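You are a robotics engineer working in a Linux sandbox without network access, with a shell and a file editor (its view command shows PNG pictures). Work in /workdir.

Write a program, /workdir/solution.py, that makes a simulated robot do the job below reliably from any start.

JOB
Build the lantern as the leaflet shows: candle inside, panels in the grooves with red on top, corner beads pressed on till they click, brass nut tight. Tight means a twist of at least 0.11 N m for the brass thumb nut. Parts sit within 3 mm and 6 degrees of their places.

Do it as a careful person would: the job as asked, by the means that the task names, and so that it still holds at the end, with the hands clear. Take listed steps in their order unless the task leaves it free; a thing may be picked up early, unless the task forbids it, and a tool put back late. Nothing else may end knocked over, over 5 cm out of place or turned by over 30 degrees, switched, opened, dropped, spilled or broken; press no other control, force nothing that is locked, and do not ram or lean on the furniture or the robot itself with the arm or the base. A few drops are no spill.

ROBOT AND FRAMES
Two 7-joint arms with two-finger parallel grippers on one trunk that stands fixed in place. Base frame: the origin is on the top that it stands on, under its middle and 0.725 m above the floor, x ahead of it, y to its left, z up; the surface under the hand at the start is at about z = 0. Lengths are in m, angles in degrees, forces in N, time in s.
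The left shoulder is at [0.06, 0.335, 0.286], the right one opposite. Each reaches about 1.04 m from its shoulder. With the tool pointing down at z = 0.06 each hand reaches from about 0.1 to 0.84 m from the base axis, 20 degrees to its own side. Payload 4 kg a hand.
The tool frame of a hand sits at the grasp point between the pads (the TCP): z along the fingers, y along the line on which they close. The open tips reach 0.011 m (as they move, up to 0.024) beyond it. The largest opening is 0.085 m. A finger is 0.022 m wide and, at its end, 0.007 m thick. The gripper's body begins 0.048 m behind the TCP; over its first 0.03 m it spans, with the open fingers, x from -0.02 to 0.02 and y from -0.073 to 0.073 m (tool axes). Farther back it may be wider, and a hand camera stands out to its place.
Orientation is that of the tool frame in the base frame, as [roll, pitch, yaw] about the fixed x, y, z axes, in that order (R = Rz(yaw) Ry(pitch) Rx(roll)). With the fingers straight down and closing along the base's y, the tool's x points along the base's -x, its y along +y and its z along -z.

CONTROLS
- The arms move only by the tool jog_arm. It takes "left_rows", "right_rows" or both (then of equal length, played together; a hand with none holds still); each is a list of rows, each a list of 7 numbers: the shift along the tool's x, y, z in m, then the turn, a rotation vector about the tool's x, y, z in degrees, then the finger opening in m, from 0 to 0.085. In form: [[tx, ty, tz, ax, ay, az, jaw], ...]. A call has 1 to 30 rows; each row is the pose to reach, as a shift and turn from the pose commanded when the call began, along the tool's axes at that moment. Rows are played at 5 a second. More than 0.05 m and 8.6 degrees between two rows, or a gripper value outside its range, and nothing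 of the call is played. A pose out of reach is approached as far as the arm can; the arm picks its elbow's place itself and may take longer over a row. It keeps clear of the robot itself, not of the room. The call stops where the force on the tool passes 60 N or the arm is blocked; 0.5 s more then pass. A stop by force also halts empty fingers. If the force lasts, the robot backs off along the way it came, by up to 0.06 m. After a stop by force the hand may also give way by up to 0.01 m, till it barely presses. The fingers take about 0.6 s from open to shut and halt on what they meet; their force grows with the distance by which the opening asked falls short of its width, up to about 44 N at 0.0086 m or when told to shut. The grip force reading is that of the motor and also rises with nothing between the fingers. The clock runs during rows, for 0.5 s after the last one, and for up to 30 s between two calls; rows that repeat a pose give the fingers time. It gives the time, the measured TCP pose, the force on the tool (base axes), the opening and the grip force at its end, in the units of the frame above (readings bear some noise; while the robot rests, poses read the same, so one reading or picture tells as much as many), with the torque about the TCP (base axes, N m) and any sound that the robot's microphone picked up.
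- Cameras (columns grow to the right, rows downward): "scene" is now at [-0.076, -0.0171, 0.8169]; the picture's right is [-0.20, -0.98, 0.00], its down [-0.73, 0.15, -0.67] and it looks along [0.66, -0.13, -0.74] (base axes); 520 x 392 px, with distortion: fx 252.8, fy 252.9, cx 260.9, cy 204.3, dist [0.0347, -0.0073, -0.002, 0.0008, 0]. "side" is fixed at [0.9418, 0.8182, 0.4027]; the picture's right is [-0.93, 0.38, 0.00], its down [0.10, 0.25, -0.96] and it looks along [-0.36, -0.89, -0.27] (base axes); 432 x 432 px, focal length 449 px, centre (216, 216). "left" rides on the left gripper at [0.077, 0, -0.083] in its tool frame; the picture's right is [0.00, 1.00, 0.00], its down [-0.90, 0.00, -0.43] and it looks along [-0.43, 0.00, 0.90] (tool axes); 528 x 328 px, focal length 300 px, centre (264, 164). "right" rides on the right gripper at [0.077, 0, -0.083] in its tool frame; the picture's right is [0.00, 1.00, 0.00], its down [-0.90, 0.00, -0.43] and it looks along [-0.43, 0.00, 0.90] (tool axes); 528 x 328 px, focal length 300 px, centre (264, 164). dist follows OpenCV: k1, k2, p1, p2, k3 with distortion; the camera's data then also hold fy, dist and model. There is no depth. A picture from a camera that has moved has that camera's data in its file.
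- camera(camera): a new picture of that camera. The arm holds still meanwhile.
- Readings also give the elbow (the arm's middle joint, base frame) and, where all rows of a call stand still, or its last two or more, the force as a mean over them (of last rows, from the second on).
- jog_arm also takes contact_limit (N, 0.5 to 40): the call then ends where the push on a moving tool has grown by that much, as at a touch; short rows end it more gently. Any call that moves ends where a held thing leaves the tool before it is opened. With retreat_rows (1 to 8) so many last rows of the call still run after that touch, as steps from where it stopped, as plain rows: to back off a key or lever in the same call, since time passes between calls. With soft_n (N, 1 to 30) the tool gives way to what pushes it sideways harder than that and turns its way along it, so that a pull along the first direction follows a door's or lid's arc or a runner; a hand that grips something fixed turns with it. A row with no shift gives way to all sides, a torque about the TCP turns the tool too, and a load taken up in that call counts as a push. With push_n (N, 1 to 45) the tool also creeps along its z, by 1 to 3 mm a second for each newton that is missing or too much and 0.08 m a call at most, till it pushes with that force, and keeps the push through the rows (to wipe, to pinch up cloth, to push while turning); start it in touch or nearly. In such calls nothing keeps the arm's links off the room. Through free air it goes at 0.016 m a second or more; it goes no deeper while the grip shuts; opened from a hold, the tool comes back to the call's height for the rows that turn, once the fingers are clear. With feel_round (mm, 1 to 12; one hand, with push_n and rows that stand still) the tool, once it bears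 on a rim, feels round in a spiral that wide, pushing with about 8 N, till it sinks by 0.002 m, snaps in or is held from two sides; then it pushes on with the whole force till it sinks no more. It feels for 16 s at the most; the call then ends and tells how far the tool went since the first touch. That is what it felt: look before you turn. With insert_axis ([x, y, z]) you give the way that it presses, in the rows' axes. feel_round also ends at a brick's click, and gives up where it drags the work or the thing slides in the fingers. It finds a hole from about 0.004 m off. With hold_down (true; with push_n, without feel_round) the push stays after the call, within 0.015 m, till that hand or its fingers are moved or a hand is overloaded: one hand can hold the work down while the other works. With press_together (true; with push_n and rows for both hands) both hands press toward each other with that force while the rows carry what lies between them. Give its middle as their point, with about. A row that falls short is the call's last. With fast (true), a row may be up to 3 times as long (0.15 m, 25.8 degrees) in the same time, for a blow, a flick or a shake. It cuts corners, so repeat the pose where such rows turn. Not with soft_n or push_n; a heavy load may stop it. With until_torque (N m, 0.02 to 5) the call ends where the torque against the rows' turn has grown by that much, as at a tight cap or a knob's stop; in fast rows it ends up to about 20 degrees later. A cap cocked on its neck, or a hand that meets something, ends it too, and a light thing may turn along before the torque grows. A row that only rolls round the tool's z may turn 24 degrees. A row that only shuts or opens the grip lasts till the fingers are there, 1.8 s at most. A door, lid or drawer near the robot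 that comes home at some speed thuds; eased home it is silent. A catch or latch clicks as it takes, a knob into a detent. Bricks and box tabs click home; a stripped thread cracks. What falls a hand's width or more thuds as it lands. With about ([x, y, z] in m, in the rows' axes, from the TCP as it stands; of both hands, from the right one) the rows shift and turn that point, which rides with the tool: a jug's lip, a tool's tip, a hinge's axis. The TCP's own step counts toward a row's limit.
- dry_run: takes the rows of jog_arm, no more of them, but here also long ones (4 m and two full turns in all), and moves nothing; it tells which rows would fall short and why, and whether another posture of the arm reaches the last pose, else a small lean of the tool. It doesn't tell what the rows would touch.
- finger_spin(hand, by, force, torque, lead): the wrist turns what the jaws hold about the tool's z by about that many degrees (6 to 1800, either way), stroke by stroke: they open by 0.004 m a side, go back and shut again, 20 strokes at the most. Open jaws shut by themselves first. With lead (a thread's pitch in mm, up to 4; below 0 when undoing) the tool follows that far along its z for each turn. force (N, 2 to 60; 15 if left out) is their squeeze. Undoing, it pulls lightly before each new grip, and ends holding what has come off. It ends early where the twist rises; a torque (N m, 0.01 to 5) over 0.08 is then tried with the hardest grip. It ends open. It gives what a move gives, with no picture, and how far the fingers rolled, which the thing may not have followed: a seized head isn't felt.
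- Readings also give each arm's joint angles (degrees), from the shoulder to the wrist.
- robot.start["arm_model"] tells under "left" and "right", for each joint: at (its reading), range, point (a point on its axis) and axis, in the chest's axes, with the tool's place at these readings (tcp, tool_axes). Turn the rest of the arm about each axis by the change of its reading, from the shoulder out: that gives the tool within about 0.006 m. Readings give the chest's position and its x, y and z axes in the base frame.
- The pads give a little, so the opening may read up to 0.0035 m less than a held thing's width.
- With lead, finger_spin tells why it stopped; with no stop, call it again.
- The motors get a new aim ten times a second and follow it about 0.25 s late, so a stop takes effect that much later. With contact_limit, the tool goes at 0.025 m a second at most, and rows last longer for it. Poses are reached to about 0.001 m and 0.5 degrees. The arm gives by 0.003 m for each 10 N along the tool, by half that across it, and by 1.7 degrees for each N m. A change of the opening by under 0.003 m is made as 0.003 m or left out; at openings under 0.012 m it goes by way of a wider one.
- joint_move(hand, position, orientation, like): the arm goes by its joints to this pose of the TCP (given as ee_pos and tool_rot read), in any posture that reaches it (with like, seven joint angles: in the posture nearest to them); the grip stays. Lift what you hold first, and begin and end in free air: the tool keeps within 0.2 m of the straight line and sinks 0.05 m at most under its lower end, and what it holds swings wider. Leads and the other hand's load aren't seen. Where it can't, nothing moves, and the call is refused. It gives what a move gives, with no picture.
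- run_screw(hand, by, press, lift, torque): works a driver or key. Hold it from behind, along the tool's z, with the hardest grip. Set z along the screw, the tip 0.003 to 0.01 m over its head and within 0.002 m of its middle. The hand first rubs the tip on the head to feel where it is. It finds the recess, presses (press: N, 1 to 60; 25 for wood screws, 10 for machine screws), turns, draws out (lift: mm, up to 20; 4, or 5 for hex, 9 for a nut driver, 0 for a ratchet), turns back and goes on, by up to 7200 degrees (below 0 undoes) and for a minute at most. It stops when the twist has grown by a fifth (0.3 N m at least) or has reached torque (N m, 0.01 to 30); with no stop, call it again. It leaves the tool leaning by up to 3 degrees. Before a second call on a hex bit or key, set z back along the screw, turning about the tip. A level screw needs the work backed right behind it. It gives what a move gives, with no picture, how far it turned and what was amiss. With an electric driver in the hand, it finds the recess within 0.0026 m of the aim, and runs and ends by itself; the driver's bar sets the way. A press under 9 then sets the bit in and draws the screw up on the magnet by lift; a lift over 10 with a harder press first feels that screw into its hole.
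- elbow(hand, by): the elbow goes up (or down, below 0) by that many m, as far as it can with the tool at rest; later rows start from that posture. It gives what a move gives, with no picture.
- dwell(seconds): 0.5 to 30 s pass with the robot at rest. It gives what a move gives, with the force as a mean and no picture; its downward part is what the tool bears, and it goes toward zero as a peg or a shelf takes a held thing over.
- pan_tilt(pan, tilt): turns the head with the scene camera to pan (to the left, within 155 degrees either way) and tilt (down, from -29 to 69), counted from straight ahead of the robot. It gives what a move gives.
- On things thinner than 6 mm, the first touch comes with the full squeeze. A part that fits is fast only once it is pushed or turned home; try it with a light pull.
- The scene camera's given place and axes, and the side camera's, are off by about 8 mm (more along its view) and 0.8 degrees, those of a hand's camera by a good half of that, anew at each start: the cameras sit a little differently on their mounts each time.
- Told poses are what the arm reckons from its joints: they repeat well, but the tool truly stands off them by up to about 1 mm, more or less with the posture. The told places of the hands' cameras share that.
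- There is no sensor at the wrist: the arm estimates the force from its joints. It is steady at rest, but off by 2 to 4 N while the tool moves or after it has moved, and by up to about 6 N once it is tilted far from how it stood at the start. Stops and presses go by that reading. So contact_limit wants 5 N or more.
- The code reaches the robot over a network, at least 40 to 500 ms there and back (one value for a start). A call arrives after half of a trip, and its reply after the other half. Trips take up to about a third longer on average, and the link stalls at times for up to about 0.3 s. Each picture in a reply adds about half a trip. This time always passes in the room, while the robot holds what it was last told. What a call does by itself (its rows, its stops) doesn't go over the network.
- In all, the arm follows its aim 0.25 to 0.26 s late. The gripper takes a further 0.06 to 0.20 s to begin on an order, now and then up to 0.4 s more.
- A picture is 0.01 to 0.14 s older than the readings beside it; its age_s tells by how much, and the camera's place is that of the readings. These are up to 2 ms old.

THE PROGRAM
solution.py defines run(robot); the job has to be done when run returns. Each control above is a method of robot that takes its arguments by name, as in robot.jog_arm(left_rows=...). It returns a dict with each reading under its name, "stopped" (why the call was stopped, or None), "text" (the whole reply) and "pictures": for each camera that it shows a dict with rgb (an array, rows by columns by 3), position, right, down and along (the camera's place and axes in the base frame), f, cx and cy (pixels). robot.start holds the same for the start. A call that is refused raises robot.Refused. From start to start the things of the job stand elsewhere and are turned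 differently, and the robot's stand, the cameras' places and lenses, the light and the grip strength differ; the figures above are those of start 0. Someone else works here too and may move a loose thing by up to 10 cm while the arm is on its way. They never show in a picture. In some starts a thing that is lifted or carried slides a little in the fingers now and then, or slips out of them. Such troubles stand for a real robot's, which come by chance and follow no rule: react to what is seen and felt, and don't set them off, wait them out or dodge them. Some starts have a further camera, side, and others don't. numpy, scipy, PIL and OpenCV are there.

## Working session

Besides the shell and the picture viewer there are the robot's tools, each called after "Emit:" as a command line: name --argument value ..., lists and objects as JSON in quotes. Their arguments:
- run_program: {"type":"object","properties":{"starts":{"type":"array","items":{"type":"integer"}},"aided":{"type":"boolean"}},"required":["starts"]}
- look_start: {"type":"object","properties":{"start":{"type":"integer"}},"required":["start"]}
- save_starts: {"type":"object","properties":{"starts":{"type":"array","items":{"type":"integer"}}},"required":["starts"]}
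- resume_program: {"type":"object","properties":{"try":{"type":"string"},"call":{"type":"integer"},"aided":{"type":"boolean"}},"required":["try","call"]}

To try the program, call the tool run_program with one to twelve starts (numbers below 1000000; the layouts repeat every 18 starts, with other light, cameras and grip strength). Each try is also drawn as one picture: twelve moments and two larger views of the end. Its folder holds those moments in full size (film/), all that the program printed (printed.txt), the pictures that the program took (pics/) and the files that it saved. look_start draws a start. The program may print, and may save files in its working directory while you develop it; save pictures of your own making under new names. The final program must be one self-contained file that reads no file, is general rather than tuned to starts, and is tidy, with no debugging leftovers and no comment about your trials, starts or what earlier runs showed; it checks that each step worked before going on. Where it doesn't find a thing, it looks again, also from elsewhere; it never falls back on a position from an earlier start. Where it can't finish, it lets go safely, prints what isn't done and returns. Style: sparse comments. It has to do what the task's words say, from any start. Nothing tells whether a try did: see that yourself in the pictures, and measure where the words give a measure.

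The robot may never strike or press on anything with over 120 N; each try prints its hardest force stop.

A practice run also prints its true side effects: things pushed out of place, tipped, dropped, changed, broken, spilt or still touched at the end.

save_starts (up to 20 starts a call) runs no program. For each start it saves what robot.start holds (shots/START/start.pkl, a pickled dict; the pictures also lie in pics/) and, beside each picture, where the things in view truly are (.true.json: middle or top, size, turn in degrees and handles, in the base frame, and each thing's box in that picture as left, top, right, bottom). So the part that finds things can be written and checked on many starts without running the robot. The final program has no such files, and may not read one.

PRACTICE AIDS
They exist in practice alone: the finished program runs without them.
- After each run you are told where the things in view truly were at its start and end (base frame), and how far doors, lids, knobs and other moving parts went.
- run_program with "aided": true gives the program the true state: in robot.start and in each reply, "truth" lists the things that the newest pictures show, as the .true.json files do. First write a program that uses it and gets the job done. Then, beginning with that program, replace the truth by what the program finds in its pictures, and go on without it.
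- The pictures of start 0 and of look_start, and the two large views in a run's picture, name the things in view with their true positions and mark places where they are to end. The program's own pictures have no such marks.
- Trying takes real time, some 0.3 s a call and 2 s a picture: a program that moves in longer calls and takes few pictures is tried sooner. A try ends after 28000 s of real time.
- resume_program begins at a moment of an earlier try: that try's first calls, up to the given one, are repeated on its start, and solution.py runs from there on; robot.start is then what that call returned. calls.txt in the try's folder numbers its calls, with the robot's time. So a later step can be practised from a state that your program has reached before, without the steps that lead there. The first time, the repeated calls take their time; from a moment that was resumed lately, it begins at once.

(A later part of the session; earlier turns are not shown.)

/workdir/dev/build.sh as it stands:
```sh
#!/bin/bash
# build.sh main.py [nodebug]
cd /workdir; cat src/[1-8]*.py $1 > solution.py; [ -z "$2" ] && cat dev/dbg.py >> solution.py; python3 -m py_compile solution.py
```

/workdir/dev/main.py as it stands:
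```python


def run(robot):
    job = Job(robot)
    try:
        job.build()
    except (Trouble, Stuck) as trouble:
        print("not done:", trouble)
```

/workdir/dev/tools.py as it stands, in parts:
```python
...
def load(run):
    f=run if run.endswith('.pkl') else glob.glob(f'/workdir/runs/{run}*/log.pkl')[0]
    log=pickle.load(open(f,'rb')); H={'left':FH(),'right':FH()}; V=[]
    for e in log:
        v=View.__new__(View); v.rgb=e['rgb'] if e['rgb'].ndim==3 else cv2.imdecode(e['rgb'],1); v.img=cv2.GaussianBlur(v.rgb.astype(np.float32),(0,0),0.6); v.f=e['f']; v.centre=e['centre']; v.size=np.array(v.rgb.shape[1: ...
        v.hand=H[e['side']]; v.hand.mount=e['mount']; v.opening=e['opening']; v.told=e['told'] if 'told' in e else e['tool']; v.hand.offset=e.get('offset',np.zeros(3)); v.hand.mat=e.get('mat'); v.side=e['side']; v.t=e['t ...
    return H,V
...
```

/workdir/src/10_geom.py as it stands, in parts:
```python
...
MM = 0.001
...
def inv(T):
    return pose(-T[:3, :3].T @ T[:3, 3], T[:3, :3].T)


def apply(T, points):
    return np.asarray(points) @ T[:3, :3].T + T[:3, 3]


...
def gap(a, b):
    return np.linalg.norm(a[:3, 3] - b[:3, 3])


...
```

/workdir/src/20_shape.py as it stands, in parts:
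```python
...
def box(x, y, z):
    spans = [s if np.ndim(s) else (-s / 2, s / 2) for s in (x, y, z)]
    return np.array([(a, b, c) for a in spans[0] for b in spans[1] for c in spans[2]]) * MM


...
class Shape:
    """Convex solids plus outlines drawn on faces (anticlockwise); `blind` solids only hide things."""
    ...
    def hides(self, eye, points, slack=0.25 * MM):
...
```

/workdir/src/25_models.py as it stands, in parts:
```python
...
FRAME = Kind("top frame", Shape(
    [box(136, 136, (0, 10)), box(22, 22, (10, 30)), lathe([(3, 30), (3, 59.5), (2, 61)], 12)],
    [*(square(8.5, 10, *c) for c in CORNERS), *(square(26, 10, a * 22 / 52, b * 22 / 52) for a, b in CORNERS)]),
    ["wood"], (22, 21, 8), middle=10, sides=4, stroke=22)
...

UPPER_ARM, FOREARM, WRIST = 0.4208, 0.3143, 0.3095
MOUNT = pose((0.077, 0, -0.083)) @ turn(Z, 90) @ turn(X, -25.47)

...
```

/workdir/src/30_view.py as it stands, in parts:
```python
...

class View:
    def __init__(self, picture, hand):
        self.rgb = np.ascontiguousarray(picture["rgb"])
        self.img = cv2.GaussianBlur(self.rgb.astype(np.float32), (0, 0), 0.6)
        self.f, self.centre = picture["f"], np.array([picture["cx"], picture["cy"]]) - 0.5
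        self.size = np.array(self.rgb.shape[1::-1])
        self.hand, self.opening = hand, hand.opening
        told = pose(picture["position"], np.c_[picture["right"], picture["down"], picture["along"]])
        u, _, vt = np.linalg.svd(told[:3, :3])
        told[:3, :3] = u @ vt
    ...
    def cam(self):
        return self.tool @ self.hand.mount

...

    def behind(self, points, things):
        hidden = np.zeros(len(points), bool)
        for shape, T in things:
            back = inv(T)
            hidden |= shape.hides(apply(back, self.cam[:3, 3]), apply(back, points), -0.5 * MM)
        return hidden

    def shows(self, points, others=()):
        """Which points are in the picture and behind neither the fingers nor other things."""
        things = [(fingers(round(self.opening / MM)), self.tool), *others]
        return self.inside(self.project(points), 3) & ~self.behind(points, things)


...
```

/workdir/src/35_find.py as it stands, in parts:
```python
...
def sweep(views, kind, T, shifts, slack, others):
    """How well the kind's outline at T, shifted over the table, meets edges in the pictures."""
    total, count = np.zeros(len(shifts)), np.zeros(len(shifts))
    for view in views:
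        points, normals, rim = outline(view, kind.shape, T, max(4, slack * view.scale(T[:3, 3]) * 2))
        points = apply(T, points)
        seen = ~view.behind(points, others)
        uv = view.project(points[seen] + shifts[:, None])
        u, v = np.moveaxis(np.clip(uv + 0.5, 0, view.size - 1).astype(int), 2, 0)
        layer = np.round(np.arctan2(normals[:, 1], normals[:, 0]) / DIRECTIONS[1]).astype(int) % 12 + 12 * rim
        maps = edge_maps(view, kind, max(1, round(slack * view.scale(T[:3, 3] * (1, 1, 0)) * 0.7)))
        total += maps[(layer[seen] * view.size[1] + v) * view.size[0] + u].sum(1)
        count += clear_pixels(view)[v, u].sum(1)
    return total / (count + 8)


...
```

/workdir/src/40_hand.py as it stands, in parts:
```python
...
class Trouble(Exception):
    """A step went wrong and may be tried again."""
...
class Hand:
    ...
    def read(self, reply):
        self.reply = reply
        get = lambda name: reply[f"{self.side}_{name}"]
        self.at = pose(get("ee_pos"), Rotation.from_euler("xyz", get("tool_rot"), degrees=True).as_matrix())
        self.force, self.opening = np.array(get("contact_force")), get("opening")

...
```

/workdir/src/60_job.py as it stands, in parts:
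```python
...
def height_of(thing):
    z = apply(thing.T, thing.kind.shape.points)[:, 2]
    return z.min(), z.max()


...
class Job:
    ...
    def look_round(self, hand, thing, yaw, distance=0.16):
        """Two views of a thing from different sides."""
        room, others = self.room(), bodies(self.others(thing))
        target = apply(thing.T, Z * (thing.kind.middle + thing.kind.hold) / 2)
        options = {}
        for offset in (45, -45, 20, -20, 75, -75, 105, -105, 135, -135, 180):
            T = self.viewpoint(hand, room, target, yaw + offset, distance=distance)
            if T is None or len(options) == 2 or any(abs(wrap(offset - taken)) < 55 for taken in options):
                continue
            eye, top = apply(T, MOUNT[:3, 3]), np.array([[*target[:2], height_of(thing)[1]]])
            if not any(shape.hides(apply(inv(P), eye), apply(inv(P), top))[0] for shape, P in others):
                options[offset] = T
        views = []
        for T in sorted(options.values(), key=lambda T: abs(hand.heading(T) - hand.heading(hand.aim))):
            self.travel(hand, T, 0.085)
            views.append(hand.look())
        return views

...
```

```bash
cd /workdir; cat src/40_hand.py src/50_plan.py; cat dev/dbg.py dev/resume.py dev/tools.py
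```

```text
# ---------------------------------------------------------------- hands

class Trouble(Exception):
    """A step went wrong and may be tried again."""


class Stuck(Exception):
    """The job cannot go on."""


class Hand:
    def __init__(self, robot, side):
        self.robot, self.side = robot, side
        self.sign = 1 if side == "left" else -1
        self.shoulder = np.array([0.06, 0.335 * self.sign, 0.286])
        self.mount, self.offset, self.offsets, self.mat = MOUNT.copy(), np.zeros(3), [], None
        self.read(robot.start)
        self.aim, self.jaw = self.at.copy(), 0.085
        self.load = self.held = None

    def read(self, reply):
        self.reply = reply
        get = lambda name: reply[f"{self.side}_{name}"]
        self.at = pose(get("ee_pos"), Rotation.from_euler("xyz", get("tool_rot"), degrees=True).as_matrix())
        self.force, self.opening = np.array(get("contact_force")), get("opening")

    def look(self):
        view = View(self.robot.camera(camera=self.side)["pictures"][self.side], self)
        if len(self.offsets) < 8:
            self.offsets.append(self.at[:3, 3] - view.told[:3, 3])
            self.offset = np.mean(self.offsets, 0)
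        return view

    def stretch(self, T):
        return np.linalg.norm(apply(T, -WRIST * Z) - self.shoulder)

    def strain(self, T):
        """How awkward a pose is for the arm with its elbow up; infinite beyond its limits."""
        stretch = self.stretch(T)
        if not 0.27 < stretch < 0.714:
            return np.inf
        line = (apply(T, -WRIST * Z) - self.shoulder) / stretch
        droop = np.arccos((FOREARM ** 2 + stretch ** 2 - UPPER_ARM ** 2) / (2 * FOREARM * stretch))
        forearm = (line * np.cos(droop) + unit(line * line[2] - Z) * np.sin(droop)) @ T[:3, :3]
        bend, roll = np.degrees([np.arccos(forearm[2]), abs(np.arctan2(forearm[1], forearm[0]))])
        if not 15 < bend < 108 or roll > 140:
            return np.inf
        return (max(stretch - 0.67, 0) / 0.04) ** 2 + (roll / 140) ** 4

    def within_reach(self, T, pivot, limit=0.714):
        """The pose, leant outwards about the pivot as far as the arm needs."""
        axis = unit(np.cross(pivot - self.shoulder, Z))
        leant = (pose(pivot) @ turn(axis, angle) @ pose(-pivot) @ T for angle in range(46))
        return next((P for P in leant if self.stretch(P) < limit), T)

    def heading(self, T):
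        """The tool's yaw, counted the way round that the wrist allows."""
        x, y, _ = T[:3, 3] - self.shoulder
        middle = np.degrees(np.arctan2(y, x)) + self.sign * 176
        return middle + wrap(yaw_of(T @ FLIP) - middle)

    def path(self, start, end, step=0.045):
        yaws = self.heading(start), self.heading(end)
        if abs(yaws[1] - yaws[0]) > 345:
            yaws = yaws[0], yaws[0] + wrap(yaws[1] - yaws[0])
        leans = [rotvec(turn(Z, -yaw) @ T @ FLIP) for yaw, T in zip(yaws, (start, end))]
        swing = abs(yaws[1] - yaws[0]) + np.linalg.norm(leans[1] - leans[0])
        count = int(np.ceil(max(gap(start, end) / step, swing / 8.2, 1)))
        mix = lambda a, b, s: a + (b - a) * s
        return [flat(mix(start[:3, 3], end[:3, 3], s), mix(*yaws, s)) @ nudge([0, 0, 0, *np.radians(mix(*leans, s))])
                @ FLIP for s in np.arange(1, count + 1) / count]

    def play(self, poses, jaw, **options):
        rows = [[*map(float, (inv(self.aim) @ T)[:3, 3]), *map(float, rotvec(inv(self.aim) @ T)), float(jaw)]
                for T in poses]
        self.read(self.robot.jog_arm(**{self.side + "_rows": rows}, **options))
        self.jaw, stopped = jaw, self.reply["stopped"]
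        self.aim = self.at.copy() if stopped else poses[-1]
        if self.load and (self.opening < self.load.kind.width - 2.5 * MM or "left the tool" in (stopped or "")):
            self.load.T, name, self.load = self.at @ self.held, self.load.kind.name, None
            raise Trouble(f"the {name} left the fingers")
        return stopped

    def move(self, *targets, jaw=None, step=0.045, rest=0, **options):
        """Goes through the targets in straight lines; returns why it stopped early, if it did."""
        poses = [self.aim]
        for target in targets or [self.aim]:
            poses += self.path(poses[-1], target, step)
        poses = poses[1:] + [poses[-1]] * rest
        while poses:
            count = next((k for k, T in enumerate(poses[:30]) if np.linalg.norm(rotvec(inv(self.aim) @ T)) > 170), 30)
            stopped = self.play(poses[:count], self.jaw if jaw is None else jaw, **options)
            if stopped:
                return stopped
            poses = poses[count:]
        return None

    def go(self, *targets, **options):
        """A move that should meet nothing."""
        stopped = self.move(*targets, **options)
        if stopped or gap(self.at, self.aim) > 0.008:
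            self.aim = self.at.copy()
            raise Trouble(f"the {self.side} arm did not get there ({stopped or 'out of reach'})")

    def settle(self, target, point):
        """Works off what friction leaves between the target and a point that rides with the tool."""
        for _ in range(3):
            miss = apply(target, point) - apply(self.at, point)
            if np.hypot(*miss[:2]) < 0.65 * MM and abs(miss[2]) < 1.2 * MM:
                break
            self.go(pose(miss * np.clip(1 - 0.5 * MM / np.linalg.norm(miss), 0.4, 1)) @ self.aim)
        self.aim = target.copy()


# ---------------------------------------------------------------- planning

class Room:
    """The mat and what stands on it, as obstacles for a hand."""

    def __init__(self, base, things):
        self.base = base
        self.points = np.vstack([apply(thing.T, thing.kind.shape.cloud) for thing in things])

    def floor(self, points, margin=2 * MM):
        return MAT_TOP * np.all(np.abs(apply(inv(self.base), points)[..., :2]) < MAT_HALF + margin, -1)

    def clearance(self, shape, T):
        corners = apply(T, shape.points)
        near = np.all((self.points > corners.min(0) - 0.02) & (self.points < corners.max(0) + 0.02), 1)
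        return shape.distance(apply(inv(T), self.points[near]))

    def cost(self, hand, T, width, opening, rise, margin=2.2 * MM):
        """The price of working at this pose and rising straight from it."""
        cost = max(hand.strain(T), hand.strain(shift(z=rise) @ T))
        if np.isinf(cost):
            return cost
        shut, wide = gripper(round(width / MM)), gripper(round(opening / MM))
        corners = np.vstack([apply(T, shut.points), apply(T, wide.points)])
        if (corners[:, 2] - self.floor(corners)).min() < 1.4 * MM:
            return np.inf
        clearance = self.clearance(wide, T)
        if clearance < margin:
            return np.inf
        # The leaflet stands between the mat and the robot.
        overhang = max(self.base[0, 3] - MAT_HALF[0] - corners[corners[:, 2] < 0.28, 0].min(initial=1), 0)
        return cost + 2 * max(1 - clearance / 0.012, 0) ** 2 + (overhang / 0.05) ** 2 + (tilt_of(T @ FLIP) / 50) ** 4

    def free_spots(self, near):
        """Places on the mat with room round them, the best first."""
        grid = [apply(self.base, (x, y, 0)) * (1, 1, 0) + Z * MAT_TOP
                for x in np.arange(-0.09, 0.1, 0.03) for y in np.arange(-0.36, 0.37, 0.04)]
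        room = np.array([np.hypot(*(self.points - p)[:, :2].T).min() for p in grid])
        order = np.argsort([0.05 * np.linalg.norm(p - near) - min(r, 0.08) for p, r in zip(grid, room)])
        return [grid[k] for k in order if room[k] > 0.032]


Plan = collections.namedtuple("Plan", "cost hand grasp opening start goal final", defaults=[False])


@functools.lru_cache(None)
def grasps(kind, pitches):
    """Tool poses in the thing's frame, each with its price and opening, the plainest first."""
    options = []
    for pitch, side, back, spare in itertools.product(pitches, (0, -4, 4), (0, 2.5, 5, 7.5), (14, 8)):
        depth = kind.depth - back * MM - 0.011 * abs(np.sin(np.radians(pitch))) * (abs(pitch) < 25)
        if depth > -1.6 * MM and not (side and (kind.sides or kind is NUT and not pitch)):
            grasp = shift(z=kind.hold) @ FLIP @ turn(Y, pitch) @ shift(side * MM, 0, depth - tip(kind.width))
            cost = 0.8 * (abs(pitch) / 12) ** 0.8 + abs(side) / 4 + back / 3 + (14 - spare) / 5
            options.append((cost, grasp, kind.width + spare * MM))
    return sorted(options, key=lambda option: option[0])


def spins(kind, T):
    """The poses that look the same as T and leave the fingers about level."""
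    if not kind.sides:
        T = pose(T[:3, 3]) @ turn(Z, np.degrees(np.arctan2(T[1, 2], T[0, 2]))) @ turn(Y, tilt_of(T))
    poses = np.array([T @ turn(Z, angle) for angle in range(0, 360, 360 // (kind.sides or 24))])
    return poses[np.abs(poses[:, 2, 1]) < (0.6 if kind.sides else 0.25)]


def plan(room, hands, kind, start, goal, pitches, stroke=0.0):
    """The best way to move a thing from start to goal in one grasp, or None."""
    best = None
    ends = (spins(kind, start), 0.03), (spins(kind, goal), max(stroke + 0.012, 0.03))
    for cost, grasp, opening in grasps(kind, pitches):
        if best and cost > best.cost:
            break
        steep = [(poses[(poses @ grasp)[:, 2, 2] < -0.55], rise) for poses, rise in ends]
        for hand in hands if all(len(poses) for poses, _ in steep) else ():
            total, chosen = cost, []
            for poses, rise in steep:
                prices = [room.cost(hand, T @ grasp, kind.width, opening, rise) for T in poses]
                total += min(prices)
                chosen.append(poses[np.argmin(prices)])
                if total >= (best.cost if best else np.inf):
                    break
            else:
                best = Plan(total, hand, grasp, opening, *chosen)
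    return best


STEEP = (0, -8, 8, -15, 15, -22, 22)
SLANTED = STEEP + tuple(sign * pitch for pitch in (36, 45, 54, 70, 80, 90, 100, 110, 120, 135) for sign in (-1, 1))


def resting(kind, spot, yaw=0.0, tilt=0.0):
    """A pose just above the mat, with the middle over the spot."""
    T = turn(Z, yaw) @ turn(Y, tilt) @ shift(z=-kind.middle)
    return pose(spot) @ shift(z=MM - apply(T, kind.shape.points)[:, 2].min()) @ T


def route(room, hands, thing, goal, strict=True):
    """The next move for a thing: to the goal if it can, else to a better stance on the mat."""
    kind = thing.kind
    direct = plan(room, hands, kind, thing.T, goal, (0,) if kind is NUT else STEEP, kind.stroke)
    if direct:
        return direct._replace(final=True)
    places = room.free_spots(thing.middle)[:8]
    for spot in places:
        upright = plan(room, hands, kind, thing.T, resting(kind, spot), SLANTED)
        if upright:
            return upright
    for spot in places:
        options = []
        for yaw in range(0, 360, 30):
            lying = resting(kind, spot, yaw, 90)
            second = plan(room, hands, kind, shift(z=-MM) @ lying, resting(kind, spot), (-45, 45, -36, 36, -54, 54))
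            first = second and plan(room, hands, kind, thing.T, lying, SLANTED)
            if first:
                options.append(first._replace(cost=first.cost + second.cost))
        if options:
            return min(options, key=lambda option: option.cost)
    if strict:
        raise Stuck(f"no grasp reaches the {kind.name}")

import pickle as _pk, sys as _sys
np.set_printoptions(precision=1,suppress=True,linewidth=200)
LOG=[]; _F=open('trace.txt','w'); _N=[0]; _JOB=[]
_print=print
def print(*a): _print(*a); _print(*a,file=_F,flush=True)
def note(*a): _print(f"#{_N[0]} v{len(LOG)-1}",*[round(float(x),3) if isinstance(x,float) else [round(float(q),2) for q in x] if isinstance(x,list) else x for x in a],file=_F,flush=True)
def _swivel(r,side):
    S=np.array([.06,.335*(1 if side=='left' else -1),.286]); T=pose(r[side+'_ee_pos'],Rotation.from_euler('xyz',r[side+'_tool_rot'],degrees=True).as_matrix())
    l=unit(apply(T,-WRIST*Z)-S); e=np.array(r[side+'_elbow'])-S; up=unit(Z-l*l[2]); return np.degrees(np.arctan2(e@np.cross(up,l),e@up))
def _brief(r,side):
    known=('t:','left_','right_','chest','head','left joints','right joints')
    extra=[l for l in r['text'].split('\n') if not l.startswith(known)]; extra=[l.split('; the commanded')[0].replace('the force on the tool changed by as much as was asked','touch') for l in extra]
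    return f"t{r['t']} {side[0]} at {np.round(np.array(r[side+'_ee_pos'])*1e3,1).tolist()} {r[side+'_tool_rot']} F{r[side+'_contact_force']} o{r[side+'_opening']*1e3:.1f} j{np.round(r[side+'_joint angles'][4:]).astype(int).tolist()} sw{_swivel(r,side):.0f} ez{r[side+'_elbow'][2]:.2f} {extra or ''}".replace(', ',',')
class _Robot:
    def __init__(s,r): s.r=r; s.start=r.start; s.Refused=r.Refused
    def __getattr__(s,n):
        def f(**k):
            o=getattr(s.r,n)(**k); _N[0]+=1
            if n!='camera':
                side=k.get('hand') or ('left' if 'left_rows' in k else 'right'); rows=k.get(side+'_rows',())
                _print(f'  .{_N[0]}',n if n!='jog_arm' else len(rows),_brief(o,side),{a:b for a,b in k.items() if 'rows' not in a} or '',file=_F,flush=True)
            return o
        return f
_look=Hand.look
def _l(self,*a,**k):
    v=_look(self,*a,**k); j=_JOB[0] if _JOB else None
    LOG.append(dict(side=self.side,rgb=v.rgb,told=v.told,offset=self.offset.copy(),opening=v.opening,f=v.f,centre=v.centre,mount=self.mount.copy(),t=self.reply['t'],at=self.at.copy(),mat=self.mat,call=_N[0],
        held=(self.load.kind.name,self.held.copy()) if self.load else None,base=j and j.base,
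        things=j and [(t.kind.name,t.T.copy(),g) for g,l in (('fixed',j.fixed),('loose',j.loose),('placed',j.placed)) for t in l]))
    return v
Hand.look=_l
_init=Job.__init__
def _i(s,r): _init(s,r); _JOB.append(s)
Job.__init__=_i
_run=run
def run(robot):
    try: _run(_Robot(robot))
    finally:
        for e in LOG: e['rgb']=cv2.imencode('.png',e['rgb'])[1]
        _pk.dump(LOG,open('log.pkl','wb'))
"""resume.py RUN VIEW [SKIP] -> dev/rmain.py restoring the state logged with that view"""
from tools import *
H,V=load(sys.argv[1]); k=int(sys.argv[2]); e=V[k].e
last={v.side:v.e for v in V}
st=dict(hands={s:(last[s]['mount'].tolist(),last[s]['offset'].tolist(),last[s]['mat'].tolist()) for s in last},base=e['base'].tolist(),things=[(n,T.tolist(),g) for n,T,g in e['things']],active=e['side'])
open('/workdir/dev/rmain.py','w').write(f'''
ST={st!r}
def run(robot):
    job=Job(robot); K={{k.name:k for k in [*KIT,BASE]}}; job.base=np.array(ST['base'])
    for h in job.hands:
        h.mount,h.offset,h.mat=map(np.array,ST['hands'][h.side]); h.offsets=[0]*8; h.jaw=min(h.opening,.085)
        if h.side==ST['active']: job.active=h
    for n,T,g in ST['things']:
        T=np.array(T); getattr(job,g).append(Thing(K.get(n) or RACKS[POST if T[0,3]>job.base[0,3] else PANEL],T))
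    job.todo=steps(job.base)[len(job.placed):]
    {sys.argv[3] if len(sys.argv)>3 else 'pass'}
    try: job.work()
    except (Trouble,Stuck) as t: print('not done:',t)
''')
print('view',k,'is call',e['call'],'-> resume at call',e['call']-1)
import sys,glob,pickle,os
sys.path.insert(0,'/workdir/dev')
from mont import mont
for _f in sorted(glob.glob('/workdir/src/[1-8]*.py')): exec(compile(open(_f).read(),_f,'exec'))
np.set_printoptions(precision=2,suppress=True,linewidth=200)
class FH:
    def __init__(s): s.offset=np.zeros(3); s.mount=MOUNT.copy(); s.opening=0.085
def load_old(f):
    H={'left':FH(),'right':FH()}; log=pickle.load(open(f,'rb')); V=[]
    for h in H:
        d=[e['o'][h+'_ee_pos']-View(e['cam'],H[h]).tool[:3,3] for e in log if e['side']==h]
        if d: H[h].offset=np.mean(d,0)
    for e in log:
        h=H[e['side']]; h.opening=e['o'][e['side']+'_opening']; v=View(e['cam'],h); v.tag=e['tag']; v.side=e['side']; V.append(v)
    return H,V
def draw(view,terms,s=3,crop=None,pad=25,col=(0,255,0)):
    im=cv2.resize(view.rgb[:,:,::-1],None,fx=s,fy=s,interpolation=cv2.INTER_CUBIC); U=[]
    for t in terms:
        sh,T=t[:2]
        P,N,rim=outline(view,sh,T,spacing=3); P=P[view.shows(apply(T,P),t[2] if len(t)>2 else ())]; uv=view.project(apply(T,P)); U.append(uv)
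        for q in uv: cv2.circle(im,tuple(np.round(((q+.5)*s-.5)*16).astype(int)),14,col,-1,cv2.LINE_AA,4)
    if crop=='auto':
        U=np.vstack(U); crop=(*np.maximum(U.min(0)-pad,0).astype(int),*(U.max(0)+pad).astype(int)) if len(U) else None
    if crop is not None: im=im[crop[1]*s:crop[3]*s,crop[0]*s:crop[2]*s]
    return np.ascontiguousarray(im)
def scan(make,p,terms,keys,step=0.3,reach=2,rounds=3):
    """coordinate fit of shape parameters; terms(shape)->[(view,shape,T,others)]"""
    def cost(q):
        sh=make(q); c=[];w=[]
        for v,s,T,o in terms(sh):
            P,N,rim=outline(v,s,T,spacing=2); k=v.shows(apply(T,P),o); P,N,rim=P[k],N[k],rim[k]; uv=v.project(apply(T,P))
            off,tr=find_edges(v,s,uv,N,rim,reach); c.append(tr*np.exp(-.5*(off/.8)**2))
        c=np.concatenate(c); return c.mean()
    for r in range(rounds):
        for k in keys:
            ds=np.array([-2,-1,0,1,2])*step; cs=[cost({**p,k:p[k]+d}) for d in ds]
            a=np.polyfit(ds,cs,2); d=np.clip(-a[1]/2/a[0],ds[0],ds[-1]) if a[0]<0 else ds[np.argmax(cs)]
            p[k]=round(float(p[k]+d),2)
    return cost(p)
def load(run):
    f=run if run.endswith('.pkl') else glob.glob(f'/workdir/runs/{run}*/log.pkl')[0]
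    log=pickle.load(open(f,'rb')); H={'left':FH(),'right':FH()}; V=[]
    for e in log:
        v=View.__new__(View); v.rgb=e['rgb'] if e['rgb'].ndim==3 else cv2.imdecode(e['rgb'],1); v.img=cv2.GaussianBlur(v.rgb.astype(np.float32),(0,0),0.6); v.f=e['f']; v.centre=e['centre']; v.size=np.array(v.rgb.shape[1::-1])
        v.hand=H[e['side']]; v.hand.mount=e['mount']; v.opening=e['opening']; v.told=e['told'] if 'told' in e else e['tool']; v.hand.offset=e.get('offset',np.zeros(3)); v.hand.mat=e.get('mat'); v.side=e['side']; v.t=e['t']; v.e=e; V.append(v)
    return H,V
def bgr(v): return v.rgb[:,:,::-1].copy()
def note(*a): print(*a)
KINDS={k.name:k for k in KIT}; KINDS['base']=BASE
def things_at(v):
    out=[]
    for n,T,g in v.e['things']:
        k=KINDS.get(n) or (RACKS[POST] if T[0,3]>v.e['base'][0,3] else RACKS[PANEL]); t=Thing(k,T); t.group=g; out.append(t)
    return out
```

Emit:
resume_program --try "011_start36" --call 283

```text
start 36: the program crashed; ended at 647 s after 59 calls; force stops 0; side effects: none; picture: runs/012_start36/film.png
truly, at the start (base frame, m): battery candle middle [0.683, 0.057, 0.04], turned -102.0 degrees; grooved post middle [0.635, 0.155, 0.083], turned 90.0 degrees; grooved post middle [0.635, 0.215, 0.083], turned 90.0 degrees; grooved post middle [0.635, 0.275, 0.083], turned 90.0 degrees; grooved post middle [0.635, 0.335, 0.083], turned 90.0 degrees; red and blue panel middle [0.495, 0.164, 0.063], turned 180.0 degrees; red and blue panel middle [0.495, 0.22, 0.063], turned 180.0 degrees; red and blue panel middle [0.495, 0.276, 0.063], turned 180.0 degrees; red and blue panel middle [0.495, 0.332, 0.063], turned 180.0 degrees; top frame middle [0.49, -0.22, 0.04], turned 90.0 degrees; lantern roof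 middle [0.509, -0.409, 0.029], turned -48.0 degrees; red corner bead middle [0.61, -0.153, 0.019], turned 95.0 degrees; red corner bead middle [0.595, -0.215, 0.019], turned 176.0 degrees; red corner bead middle [0.71, -0.317, 0.01], turned 100.0 degrees; red corner bead middle [0.665, -0.106, 0.019], turned 15.0 degrees; brass thumb nut middle [0.602, -0.434, 0.024], turned 44.0 degrees
truly, at the end (base frame, m): battery candle middle [0.55, -0.036, 0.056], turned -115.0 degrees; grooved post middle [0.602, 0.015, 0.085], turned 179.0 degrees; grooved post middle [0.6, -0.089, 0.085], turned 179.0 degrees; grooved post middle [0.496, -0.087, 0.085], turned 179.0 degrees; grooved post middle [0.498, 0.017, 0.085], turned 89.0 degrees; red and blue panel middle [0.547, -0.088, 0.079], turned 179.0 degrees; red and blue panel middle [0.601, -0.037, 0.079], turned 88.0 degrees; red and blue panel middle [0.497, -0.034, 0.079], turned 89.0 degrees; red and blue panel middle [0.549, 0.016, 0.079], turned 179.0 degrees; top frame middle [0.549, -0.036, 0.166], turned 89.0 degrees; lantern roof middle [0.549, -0.035, 0.165], turned 0.0 degrees; red corner bead middle [0.61, -0.153, 0.019], turned 94.0 degrees; red corner bead middle [0.595, -0.215, 0.019], turned 176.0 degrees; red corner bead middle [0.71, -0.317, 0.01], turned 100.0 degrees; red corner bead middle [0.602, 0.016, 0.155], turned -42.0 degrees; brass thumb nut middle [0.602, -0.434, 0.024], turned 44.0 degrees
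the right arm did not get there (out of reach); trying again
the right arm did not get there (out of reach); trying again
Traceback (most recent call last):
  File "solution.py", line 1262, in run
    try: _run(_Robot(robot))
         ~~~~^^^^^^^^^^^^^^^
  File "solution.py", line 1223, in run
    try: job.work()
         ~~~~~~~~^^
  File "solution.py", line 1209, in work
    self.put(*self.todo[0])
    ~~~~~~~~^^^^^^^^^^^^^^^
  File "solution.py", line 1174, in put
    seen = self.measure(thing, views, anew=not there)
  File "solution.py", line 1005, in measure
    fits = [refine(views, kind, thing.T, others, (6, 4, 3, 2, 2))]
            ~~~~~~^^^^^^^^^^^^^^^^^^^^^^^^^^^^^^^^^^^^^^^^^^^^^^^
  File "solution.py", line 486, in refine
    fit = Fit(lambda x: [(view, kind.shape, moved(x), others) for view in views], np.repeat(spread, 3), reaches)
  File "solution.py", line 373, in __init__
    trust = np.concatenate([m[3] for m in marks])
ValueError: need at least one array to concatenate
```

```bash
cd /workdir; cat runs/012_start36/trace.txt | cut -c1-260
```

```text
  .1 1 t546.8 r at [674.5,-86.0,176.9] [179.4,-0.7,58.2] F[0.0,-0.4,-1.9] o85.1 j[36,86,22] sw-39 ez0.50  
  .3 14 t551.0 r at [672.2,-109.7,103.9] [180.0,0.0,147.8] F[0.9,-0.6,-2.2] o85.1 j[50,81,106] sw-51 ez0.46  
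#4 v1 seen bead 0.83 [ 664.9 -106.    19.3] 0.0 [0.92, 0.92]
  .5 12 t555.5 r at [670.2,-107.7,74.5] [-178.5,-0.7,94.0] F[11.3,-1.8,10.6] o35.2 j[43,77,54] sw-45 ez0.45  
the right arm did not get there (out of reach); trying again
  .6 2 t558.3 r at [671.0,-109.2,74.4] [-176.8,-1.0,93.7] F[1.9,-0.8,-1.0] o49.6 j[42,80,56] sw-45 ez0.45 ["right hand out of reach,approached as far as the arm can: row 1 (row 1: the arm can't take that pose from this posture; short by 0.0 m and 3.0 degrees)"
  .7 4 t559.9 r at [666.0,-105.6,114.2] [-177.0,-1.0,93.7] F[0.0,-1.3,-1.8] o49.6 j[41,83,56] sw-45 ez0.47  
  .8 8 t562.9 r at [674.3,-87.7,167.1] [-179.2,-0.1,49.1] F[0.9,-0.3,-0.8] o85.1 j[35,87,14] sw-39 ez0.49  
the right arm did not get there (out of reach); trying again
  .9 2 t564.2 r at [674.3,-88.1,166.4] [-179.2,-0.1,49.2] F[0.3,-0.4,-0.6] o85.1 j[35,87,14] sw-39 ez0.49  
  .10 4 t565.8 r at [674.0,-88.0,216.3] [-179.2,-0.1,49.2] F[0.8,-1.0,-0.8] o85.1 j[34,94,17] sw-39 ez0.50  
  .11 2 t567.4 r at [677.6,-90.6,175.8] [179.6,-0.8,49.2] F[-0.2,-1.1,-0.2] o85.1 j[34,86,14] sw-37 ez0.50  
  .13 14 t571.5 r at [671.1,-111.2,102.0] [179.9,0.1,139.5] F[1.5,-1.6,0.2] o85.1 j[48,80,97] sw-49 ez0.46  
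#14 v3 seen bead 0.84 [ 665.  -105.8   19.1] 0.0 [0.94, 0.93]
  .15 11 t576.0 r at [665.9,-108.5,65.0] [179.7,-7.8,103.2] F[1.6,-0.8,-0.5] o33.7 j[42,71,65] sw-48 ez0.45  
#16 v4 seen bead 0.87 [ 665.  -105.9   19.1] 0.0 [0.93, 0.93, 0.95]
  .17 7 t578.8 r at [665.8,-108.7,39.2] [179.7,-7.8,103.2] F[1.8,0.2,-0.3] o33.7 j[42,68,64] sw-48 ez0.44  {'contact_limit': 7}
  .18 1 t579.9 r at [666.0,-108.9,36.5] [179.7,-7.8,103.2] F[1.8,-0.8,0.7] o33.7 j[42,68,64] sw-48 ez0.44  
  .19 1 t580.9 r at [666.1,-108.9,36.8] [179.7,-7.8,103.2] F[1.9,-0.7,0.7] o33.7 j[42,68,64] sw-48 ez0.44  
  .20 1 t581.9 r at [664.8,-107.7,37.6] [179.7,-7.8,103.2] F[1.6,-0.9,-0.1] o33.7 j[42,68,64] sw-47 ez0.44  
  .21 1 t582.9 r at [665.1,-109.1,36.6] [179.7,-7.8,103.2] F[1.6,-0.2,0.0] o33.7 j[42,68,64] sw-48 ez0.44  
  .22 1 t584.4 r at [664.9,-108.9,37.6] [179.7,-7.8,103.2] F[1.2,-0.6,0.2] o20.0 j[42,68,64] sw-47 ez0.44  
#22 v4 move bead right True 1.9
  .23 3 t585.8 r at [664.7,-108.0,65.6] [179.7,-7.8,103.2] F[1.7,-1.0,-1.2] o20.0 j[41,70,65] sw-47 ez0.45  
  .24 13 t589.3 r at [599.7,14.6,194.2] [179.8,-7.8,45.2] F[1.5,-2.1,0.7] o20.0 j[32,72,-5] sw-33 ez0.56  
#25 v5 load bead 0.003 [-2.5 -0.3  0.  -0.  -0.  -0.6  0. ] [0.69, 0.74, 0.75, 0.03, 0.02, 0.67] 20
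  .26 1 t590.9 r at [599.5,14.4,186.8] [179.8,-7.8,45.2] F[0.4,-0.8,-0.8] o20.0 j[32,70,-5] sw-33 ez0.55  
  .27 1 t592.0 r at [599.9,15.6,187.4] [179.8,-7.8,45.2] F[0.1,-1.3,-1.1] o20.0 j[32,71,-5] sw-33 ez0.55  
  .28 1 t593.0 r at [599.9,15.6,187.2] [179.8,-7.8,45.2] F[-0.1,-1.4,-1.2] o20.0 j[32,71,-5] sw-33 ez0.55  
  .29 1 t594.0 r at [599.6,14.6,187.3] [179.8,-7.8,45.2] F[0.9,-1.9,-1.4] o20.0 j[32,70,-5] sw-33 ez0.55  
  .30 17 t598.2 r at [600.3,15.0,174.5] [179.8,-8.0,45.2] F[1.0,-1.4,4.0] o20.0 j[32,69,-5] sw-33 ez0.55  {'contact_limit': 6.5}
#30 v5 left bead 2.025
  .31 2 t599.4 r at [599.7,15.1,174.2] [179.7,-8.1,45.2] F[0.4,-1.5,6.5] o20.0 j[32,68,-6] sw-33 ez0.55  
  .32 2 t600.6 r at [600.4,14.5,174.5] [179.7,-8.2,45.2] F[0.0,-1.8,7.7] o20.0 j[32,68,-5] sw-33 ez0.55  
  .33 2 t601.8 r at [600.4,15.4,174.2] [179.7,-8.2,45.2] F[0.3,-2.4,9.2] o20.0 j[32,68,-6] sw-33 ez0.55  
  .34 2 t603.0 r at [599.9,14.6,174.2] [179.7,-8.3,45.2] F[1.3,-2.1,10.7] o20.0 j[32,68,-6] sw-33 ez0.55  
  .35 2 t604.2 r at [600.0,15.0,174.1] [179.7,-8.5,45.2] F[0.5,-2.6,13.6] o20.0 j[32,68,-6] sw-32 ez0.55  
  .36 2 t605.4 r at [599.7,14.5,173.1] [179.6,-8.4,45.1] F[1.2,-3.2,14.2] o20.0 j[32,67,-6] sw-33 ez0.55 ['heard: snap'] 
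  .37 4 t607.0 r at [600.2,14.6,173.2] [179.7,-7.7,45.2] F[1.8,-2.2,0.9] o20.0 j[32,69,-5] sw-33 ez0.55  
  .38 2 t608.6 r at [600.1,14.7,173.1] [179.7,-7.7,45.2] F[2.1,-1.3,0.1] o34.0 j[32,69,-5] sw-33 ez0.55  
  .39 2 t609.8 r at [599.8,15.0,201.8] [179.7,-7.8,45.2] F[2.1,-1.2,-1.2] o34.0 j[31,72,-4] sw-33 ez0.56  
  .40 7 t612.1 r at [601.9,1.1,219.4] [180.0,0.2,90.0] F[0.9,0.5,-1.4] o85.1 j[38,90,42] sw-42 ez0.52  
  .42 11 t615.7 r at [586.1,17.0,219.2] [179.9,-0.1,-0.2] F[-0.1,0.2,-0.4] o85.1 j[24,86,-45] sw-27 ez0.55  
#43 v7 seen bead 0.81 [602.2  15.7 155.4] 0.0 [0.92, 0.89]
#43 v7 placed bead [ 0.2 -1.1  1. ] [ 0.2 -1.1  1. ] 0.0
  .44 14 t619.9 r at [493.2,-408.5,98.5] [-179.9,-0.1,-2.8] F[0.4,-0.9,-0.4] o85.1 j[25,46,-15] sw-19 ez0.62  
  .46 11 t623.4 r at [508.7,-393.5,98.3] [-179.9,0.1,-92.7] F[0.3,-1.6,-1.5] o85.1 j[5,44,-89] sw-4 ez0.63  
#47 v9 seen roof 0.75 [ 509.  -409.1   24.9] 0.192 [0.73, 0.79]
  .48 6 t626.3 r at [509.0,-409.3,83.7] [-180.0,0.1,-47.5] F[1.3,-0.3,-0.6] o44.4 j[16,43,-52] sw-12 ez0.62  
#49 v10 seen roof 0.76 [ 509.1 -409.    24.9] 0.209 [0.75, 0.77, 0.78]
  .50 6 t628.9 r at [509.3,-409.2,61.7] [180.0,0.0,-47.7] F[1.5,-1.1,-0.9] o44.4 j[17,40,-53] sw-12 ez0.61  {'contact_limit': 7}
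  .51 1 t629.9 r at [509.5,-409.3,58.8] [180.0,0.0,-47.7] F[0.7,-2.3,-1.5] o44.4 j[17,40,-53] sw-12 ez0.61  
  .52 1 t631.9 r at [509.5,-409.3,59.0] [180.0,0.0,-47.7] F[1.1,-2.1,-1.4] o30.0 j[17,40,-53] sw-12 ez0.61  
#52 v10 move roof right True 0.0
  .53 3 t633.2 r at [509.3,-409.0,87.3] [180.0,0.0,-47.7] F[2.1,-0.6,-2.1] o30.0 j[16,44,-52] sw-12 ez0.62  
  .54 17 t637.6 r at [550.5,-34.9,219.1] [179.9,-0.2,-0.3] F[0.2,0.9,-0.6] o30.0 j[23,78,-46] sw-25 ez0.59  
#55 v11 load roof 0.003 [-2.7  0.5  0.  -0.  -0.  -9.  -0.2] [0.69, 0.71, 0.71, 0.36, 0.37, 0.69] 229
  .56 1 t639.3 r at [549.7,-35.2,212.2] [179.9,-1.0,0.1] F[0.3,0.1,-1.0] o30.0 j[23,75,-46] sw-25 ez0.59  
  .57 20 t644.1 r at [549.7,-35.0,195.4] [180.0,-0.7,0.1] F[1.3,-2.9,2.9] o30.0 j[23,73,-46] sw-24 ez0.59  {'contact_limit': 6.5}
#57 v11 left roof 1.734
  .58 2 t645.9 r at [549.7,-35.0,195.2] [180.0,-0.6,0.1] F[1.0,-1.5,-1.0] o43.7 j[23,74,-46] sw-24 ez0.59  
  .59 2 t647.1 r at [550.0,-35.2,219.6] [-179.9,-0.6,0.1] F[0.4,-0.9,-1.1] o43.7 j[22,77,-46] sw-24 ez0.60  
```

View /workdir/runs/012_start36/film.png

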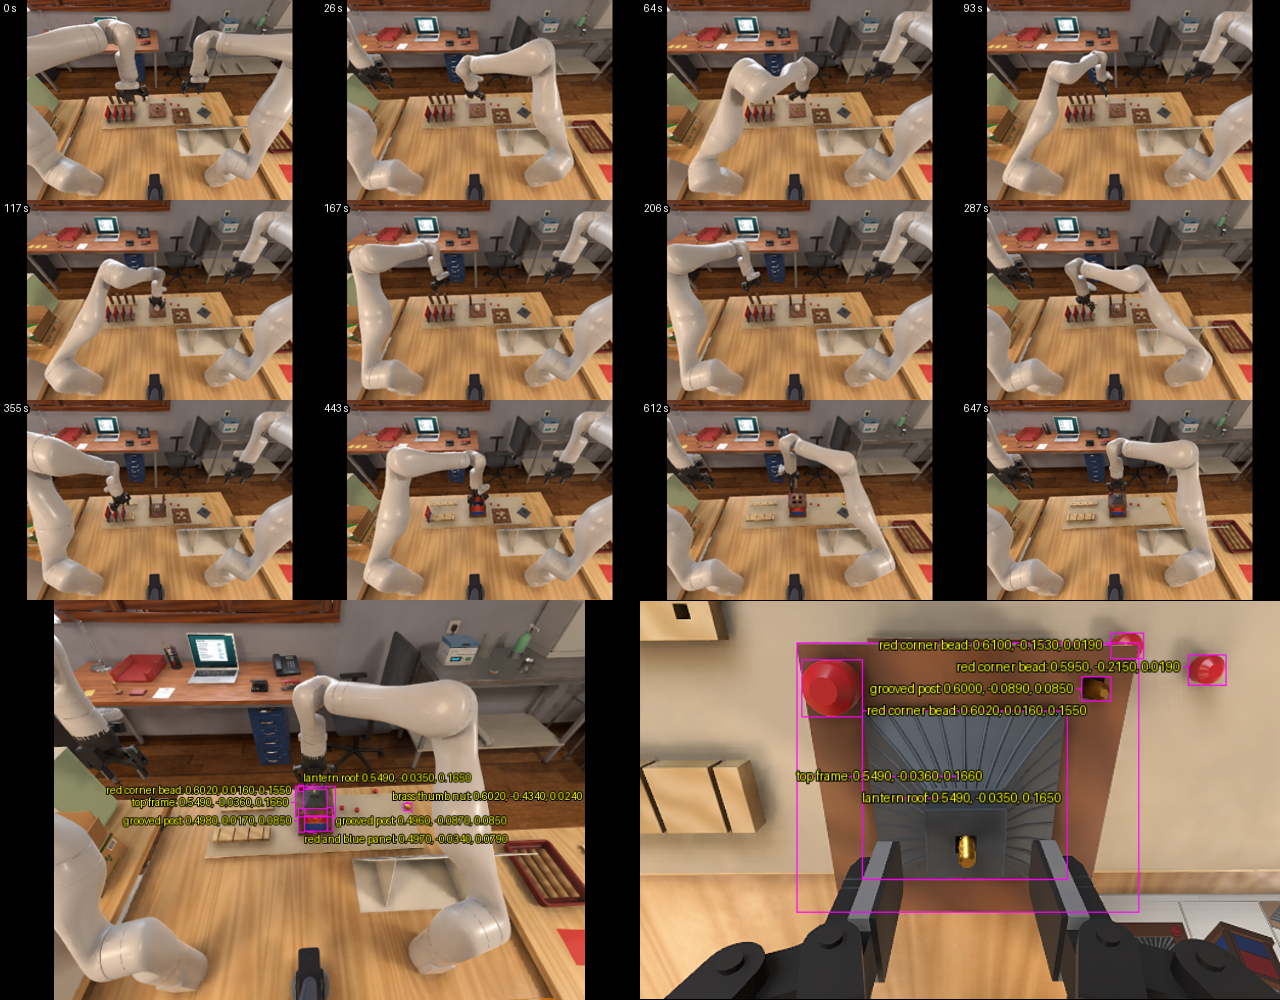

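```bash
cd /workdir; ls runs/012_start36 runs/012_start36/film | head -50; sed -n 284,296p runs/012_start36/calls.txt | cut -c1-400; python3 - <<'E'
import pickle
s=pickle.load(open('shots/0/start.pkl','rb'))
import pprint
for j in s['arm_model']['right'] if isinstance(s['arm_model']['right'],list) else s['arm_model']['right'].items(): pprint.pprint(j,width=200)
E
```

```text
runs/012_start36:
calls.txt
film
film.png
log.pkl
pics
printed.txt
solution.py
trace.txt

runs/012_start36/film:
00_0s.png
01_26s.png
02_64s.png
03_93s.png
04_117s.png
05_167s.png
06_206s.png
07_287s.png
08_355s.png
09_443s.png
10_612s.png
11_647s.png
284 546.8 s jog_arm
285 547.1 s camera
286 551.0 s jog_arm
287 551.2 s camera
288 555.5 s jog_arm
289 558.3 s jog_arm
290 559.9 s jog_arm
291 562.9 s jog_arm
292 564.2 s jog_arm
293 565.8 s jog_arm
294 567.4 s jog_arm
295 567.7 s camera
296 571.5 s jog_arm
('at', [-37.69, 37.99, -80.96, 89.61, 37.61, 84.72, 135.02])
('range', [[-175.0, 175.0], [-126.0, 126.0], [-175.0, 175.0], [2.0, 145.0], [-175.0, 175.0], [-117.0, 117.0], [-175.0, 175.0]])
('point', [[0.06, -0.33, -0.1283], [0.0567, -0.3343, 0.0], [0.1553, -0.4185, 0.1658], [0.2545, -0.4938, 0.3355], [0.3981, -0.3434, 0.3204], [0.4727, -0.2688, 0.3107], [0.4726, -0.2686, 0.1432]])
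('axis', [[0.0, 0.0, 1.0], [0.6114, 0.7913, 0.0], [-0.4871, 0.3763, -0.7881], [-0.5199, 0.6002, 0.6079], [-0.7051, -0.7032, 0.0913], [-0.7061, 0.7081, 0.0001], [-0.0004, -0.0006, 1.0]])
('slides', [False, False, False, False, False, False, False])
('tcp', [0.4727, -0.2685, 0.0012])
('tool_axes', [[-1.0, 0.001, -0.0004], [0.001, 1.0, 0.0006], [0.0004, 0.0006, -1.0]])
```

```bash
cd /workdir; python3 - <<'E'
import re
def sub(f,a,b):
    s=open(f).read(); assert s.count(a)==1,(f,a,s.count(a)); open(f,'w').write(s.replace(a,b))
sub('src/60_job.py','''            eye, top = apply(T, MOUNT[:3, 3]), np.array([[*target[:2], height_of(thing)[1]]])
            if not any(shape.hides(apply(inv(P), eye), apply(inv(P), top))[0] for shape, P in others):
                options[offset] = T
''','''            if hidden(apply(T, MOUNT[:3, 3]), crown, others).mean() < 0.3:
                options[offset] = T
        if not options:
            raise Trouble(f"there is no clear view of the {thing.kind.name}")
''')
sub('src/60_job.py','''        options = {}
''','''        crown, options = apply(thing.T, thing.kind.shape.cloud), {}
        crown = crown[crown[:, 2] > crown[:, 2].max() - 5 * MM]
''')
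sub('src/30_view.py','''    def behind(self, points, things):
        hidden = np.zeros(len(points), bool)
        for shape, T in things:
            back = inv(T)
            hidden |= shape.hides(apply(back, self.cam[:3, 3]), apply(back, points), -0.5 * MM)
        return hidden

''','')
sub('src/30_view.py','~self.behind(points, things)','~hidden(self.cam[:3, 3], points, things)')
sub('src/35_find.py','~view.behind(points, others)','~hidden(view.cam[:3, 3], points, others)')
sub('src/30_view.py','''class View:
''','''def hidden(eye, points, things):
    """Which points these (shape, pose) pairs hide from the eye."""
    mask = np.zeros(len(points), bool)
    for shape, T in things:
        back = inv(T)
        mask |= shape.hides(apply(back, eye), apply(back, points), -0.5 * MM)
    return mask


class View:
''')
sub('src/50_plan.py','''        self.points = np.vstack([apply(thing.T, thing.kind.shape.cloud) for thing in things])
''','''        self.points = np.vstack([apply(thing.T, thing.kind.shape.cloud) for thing in things]
                                + [apply(thing.T, EAVES.cloud) for thing in things if thing.kind is FRAME])
''')
sub('src/25_models.py','''
UPPER_ARM,''','''EAVES = Shape([], blind=[box(136, y, (-110, 0)) for y in ((-68, -66), (66, 68))]
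              + [box(x, 136, (-110, 0)) for x in ((-68, -66), (66, 68))])

UPPER_ARM,''')
sub('src/40_hand.py','''        self.aim = self.at.copy() if stopped else poses[-1]
''','''        adrift = gap(self.at, poses[-1]) > 4 * MM and np.linalg.norm(self.force) < 6
        self.aim = self.at.copy() if stopped or adrift else poses[-1]
''')
sub('src/40_hand.py','''        if stopped or gap(self.at, self.aim) > 0.008:
            self.aim = self.at.copy()
            raise''','''        if stopped or gap(self.at, targets[-1]) > 6 * MM:
            raise''')
E
cd dev; python3 resume.py 012 11 "job.todo=steps(job.base)[14:]; r=[t for t in job.loose if t.kind is ROOF][0]; r.T=job.todo[0][1]"; cd ..; dev/build.sh dev/rmain.py; grep -n "def go" -A8 src/40_hand.py
```

```text
view 11 is call 55 -> resume at call 54
101:    def go(self, *targets, **options):
102-        """A move that should meet nothing."""
103-        stopped = self.move(*targets, **options)
104-        if stopped or gap(self.at, targets[-1]) > 6 * MM:
105-            raise Trouble(f"the {self.side} arm did not get there ({stopped or 'out of reach'})")
106-
107-    def settle(self, target, point):
108-        """Works off what friction leaves between the target and a point that rides with the tool."""
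109-        for _ in range(3):
```

Emit:
resume_program --try "012_start36" --call 342

```text
start 36: the program crashed; ended at 647 s after 0 calls; force stops 0; side effects: none; picture: runs/013_start36/film.png
truly, at the start (base frame, m): battery candle middle [0.683, 0.057, 0.04], turned -102.0 degrees; grooved post middle [0.635, 0.155, 0.083], turned 90.0 degrees; grooved post middle [0.635, 0.215, 0.083], turned 90.0 degrees; grooved post middle [0.635, 0.275, 0.083], turned 90.0 degrees; grooved post middle [0.635, 0.335, 0.083], turned 90.0 degrees; red and blue panel middle [0.495, 0.164, 0.063], turned 180.0 degrees; red and blue panel middle [0.495, 0.22, 0.063], turned 180.0 degrees; red and blue panel middle [0.495, 0.276, 0.063], turned 180.0 degrees; red and blue panel middle [0.495, 0.332, 0.063], turned 180.0 degrees; top frame middle [0.49, -0.22, 0.04], turned 90.0 degrees; lantern roof middle [0.509, -0.409, 0.029], turned -48.0 degrees; red corner bead middle [0.61, -0.153, 0.019], turned 95.0 degrees; red corner bead middle [0.595, -0.215, 0.019], turned 176.0 degrees; red corner bead middle [0.71, -0.317, 0.01], turned 100.0 degrees; red corner bead middle [0.665, -0.106, 0.019], turned 15.0 degrees; brass thumb nut middle [0.602, -0.434, 0.024], turned 44.0 degrees
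truly, at the end (base frame, m): grooved post middle [0.602, 0.015, 0.085], turned 179.0 degrees; grooved post middle [0.6, -0.089, 0.085], turned 179.0 degrees; grooved post middle [0.496, -0.087, 0.085], turned 179.0 degrees; grooved post middle [0.498, 0.017, 0.085], turned 89.0 degrees; red and blue panel middle [0.547, -0.088, 0.079], turned 179.0 degrees; red and blue panel middle [0.601, -0.037, 0.079], turned 88.0 degrees; red and blue panel middle [0.497, -0.034, 0.079], turned 89.0 degrees; top frame middle [0.549, -0.036, 0.166], turned 89.0 degrees; lantern roof middle [0.549, -0.035, 0.165], turned 0.0 degrees; red corner bead middle [0.61, -0.153, 0.019], turned 94.0 degrees; red corner bead middle [0.595, -0.215, 0.019], turned 176.0 degrees; red corner bead middle [0.71, -0.317, 0.01], turned 100.0 degrees; red corner bead middle [0.602, 0.016, 0.155], turned -42.0 degrees; brass thumb nut middle [0.602, -0.434, 0.024], turned 44.0 degrees; lantern base middle [0.549, -0.036, 0.021], turned 89.0 degrees; lantern kit board middle [0.55, -0.035, 0.015], turned 90.0 degrees
truly, parts that move: ginger sweet carton back flap turns from 0 (shut) to 108 (open) degrees: 106 at the start, 106 to 106 on the way, 106 at the end
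Traceback (most recent call last):
  File "solution.py", line 1269, in run
    try: _run(_Robot(robot))
         ~~~~^^^^^^^^^^^^^^^
  File "solution.py", line 1224, in run
    h.mount,h.offset,h.mat=map(np.array,ST['hands'][h.side]); h.offsets=[0]*8; h.jaw=min(h.opening,.085)
                                        ~~~~~~~~~~~^^^^^^^^
KeyError: 'left'
```

```bash
cd /workdir; cat runs/013_start36/trace.txt | cut -c1-420
```

```text
(no output)
```

```bash
cd /workdir/dev; python3 - <<'E'
s=open('resume.py').read()
s=s.replace("last={v.side:v.e for v in V}","last={v.side:v.e for v in V}\nif len(last)<2: last={**{v.side:v.e for v in load(os.environ.get('FULL','011'))[1]},**last}")
open('resume.py','w').write(s)
E
python3 resume.py 012 11 "job.todo=steps(job.base)[14:]; r=[t for t in job.loose if t.kind is ROOF][0]; r.T=job.todo[0][1]"; cd ..; dev/build.sh dev/rmain.py
```

```text
view 11 is call 55 -> resume at call 54
```

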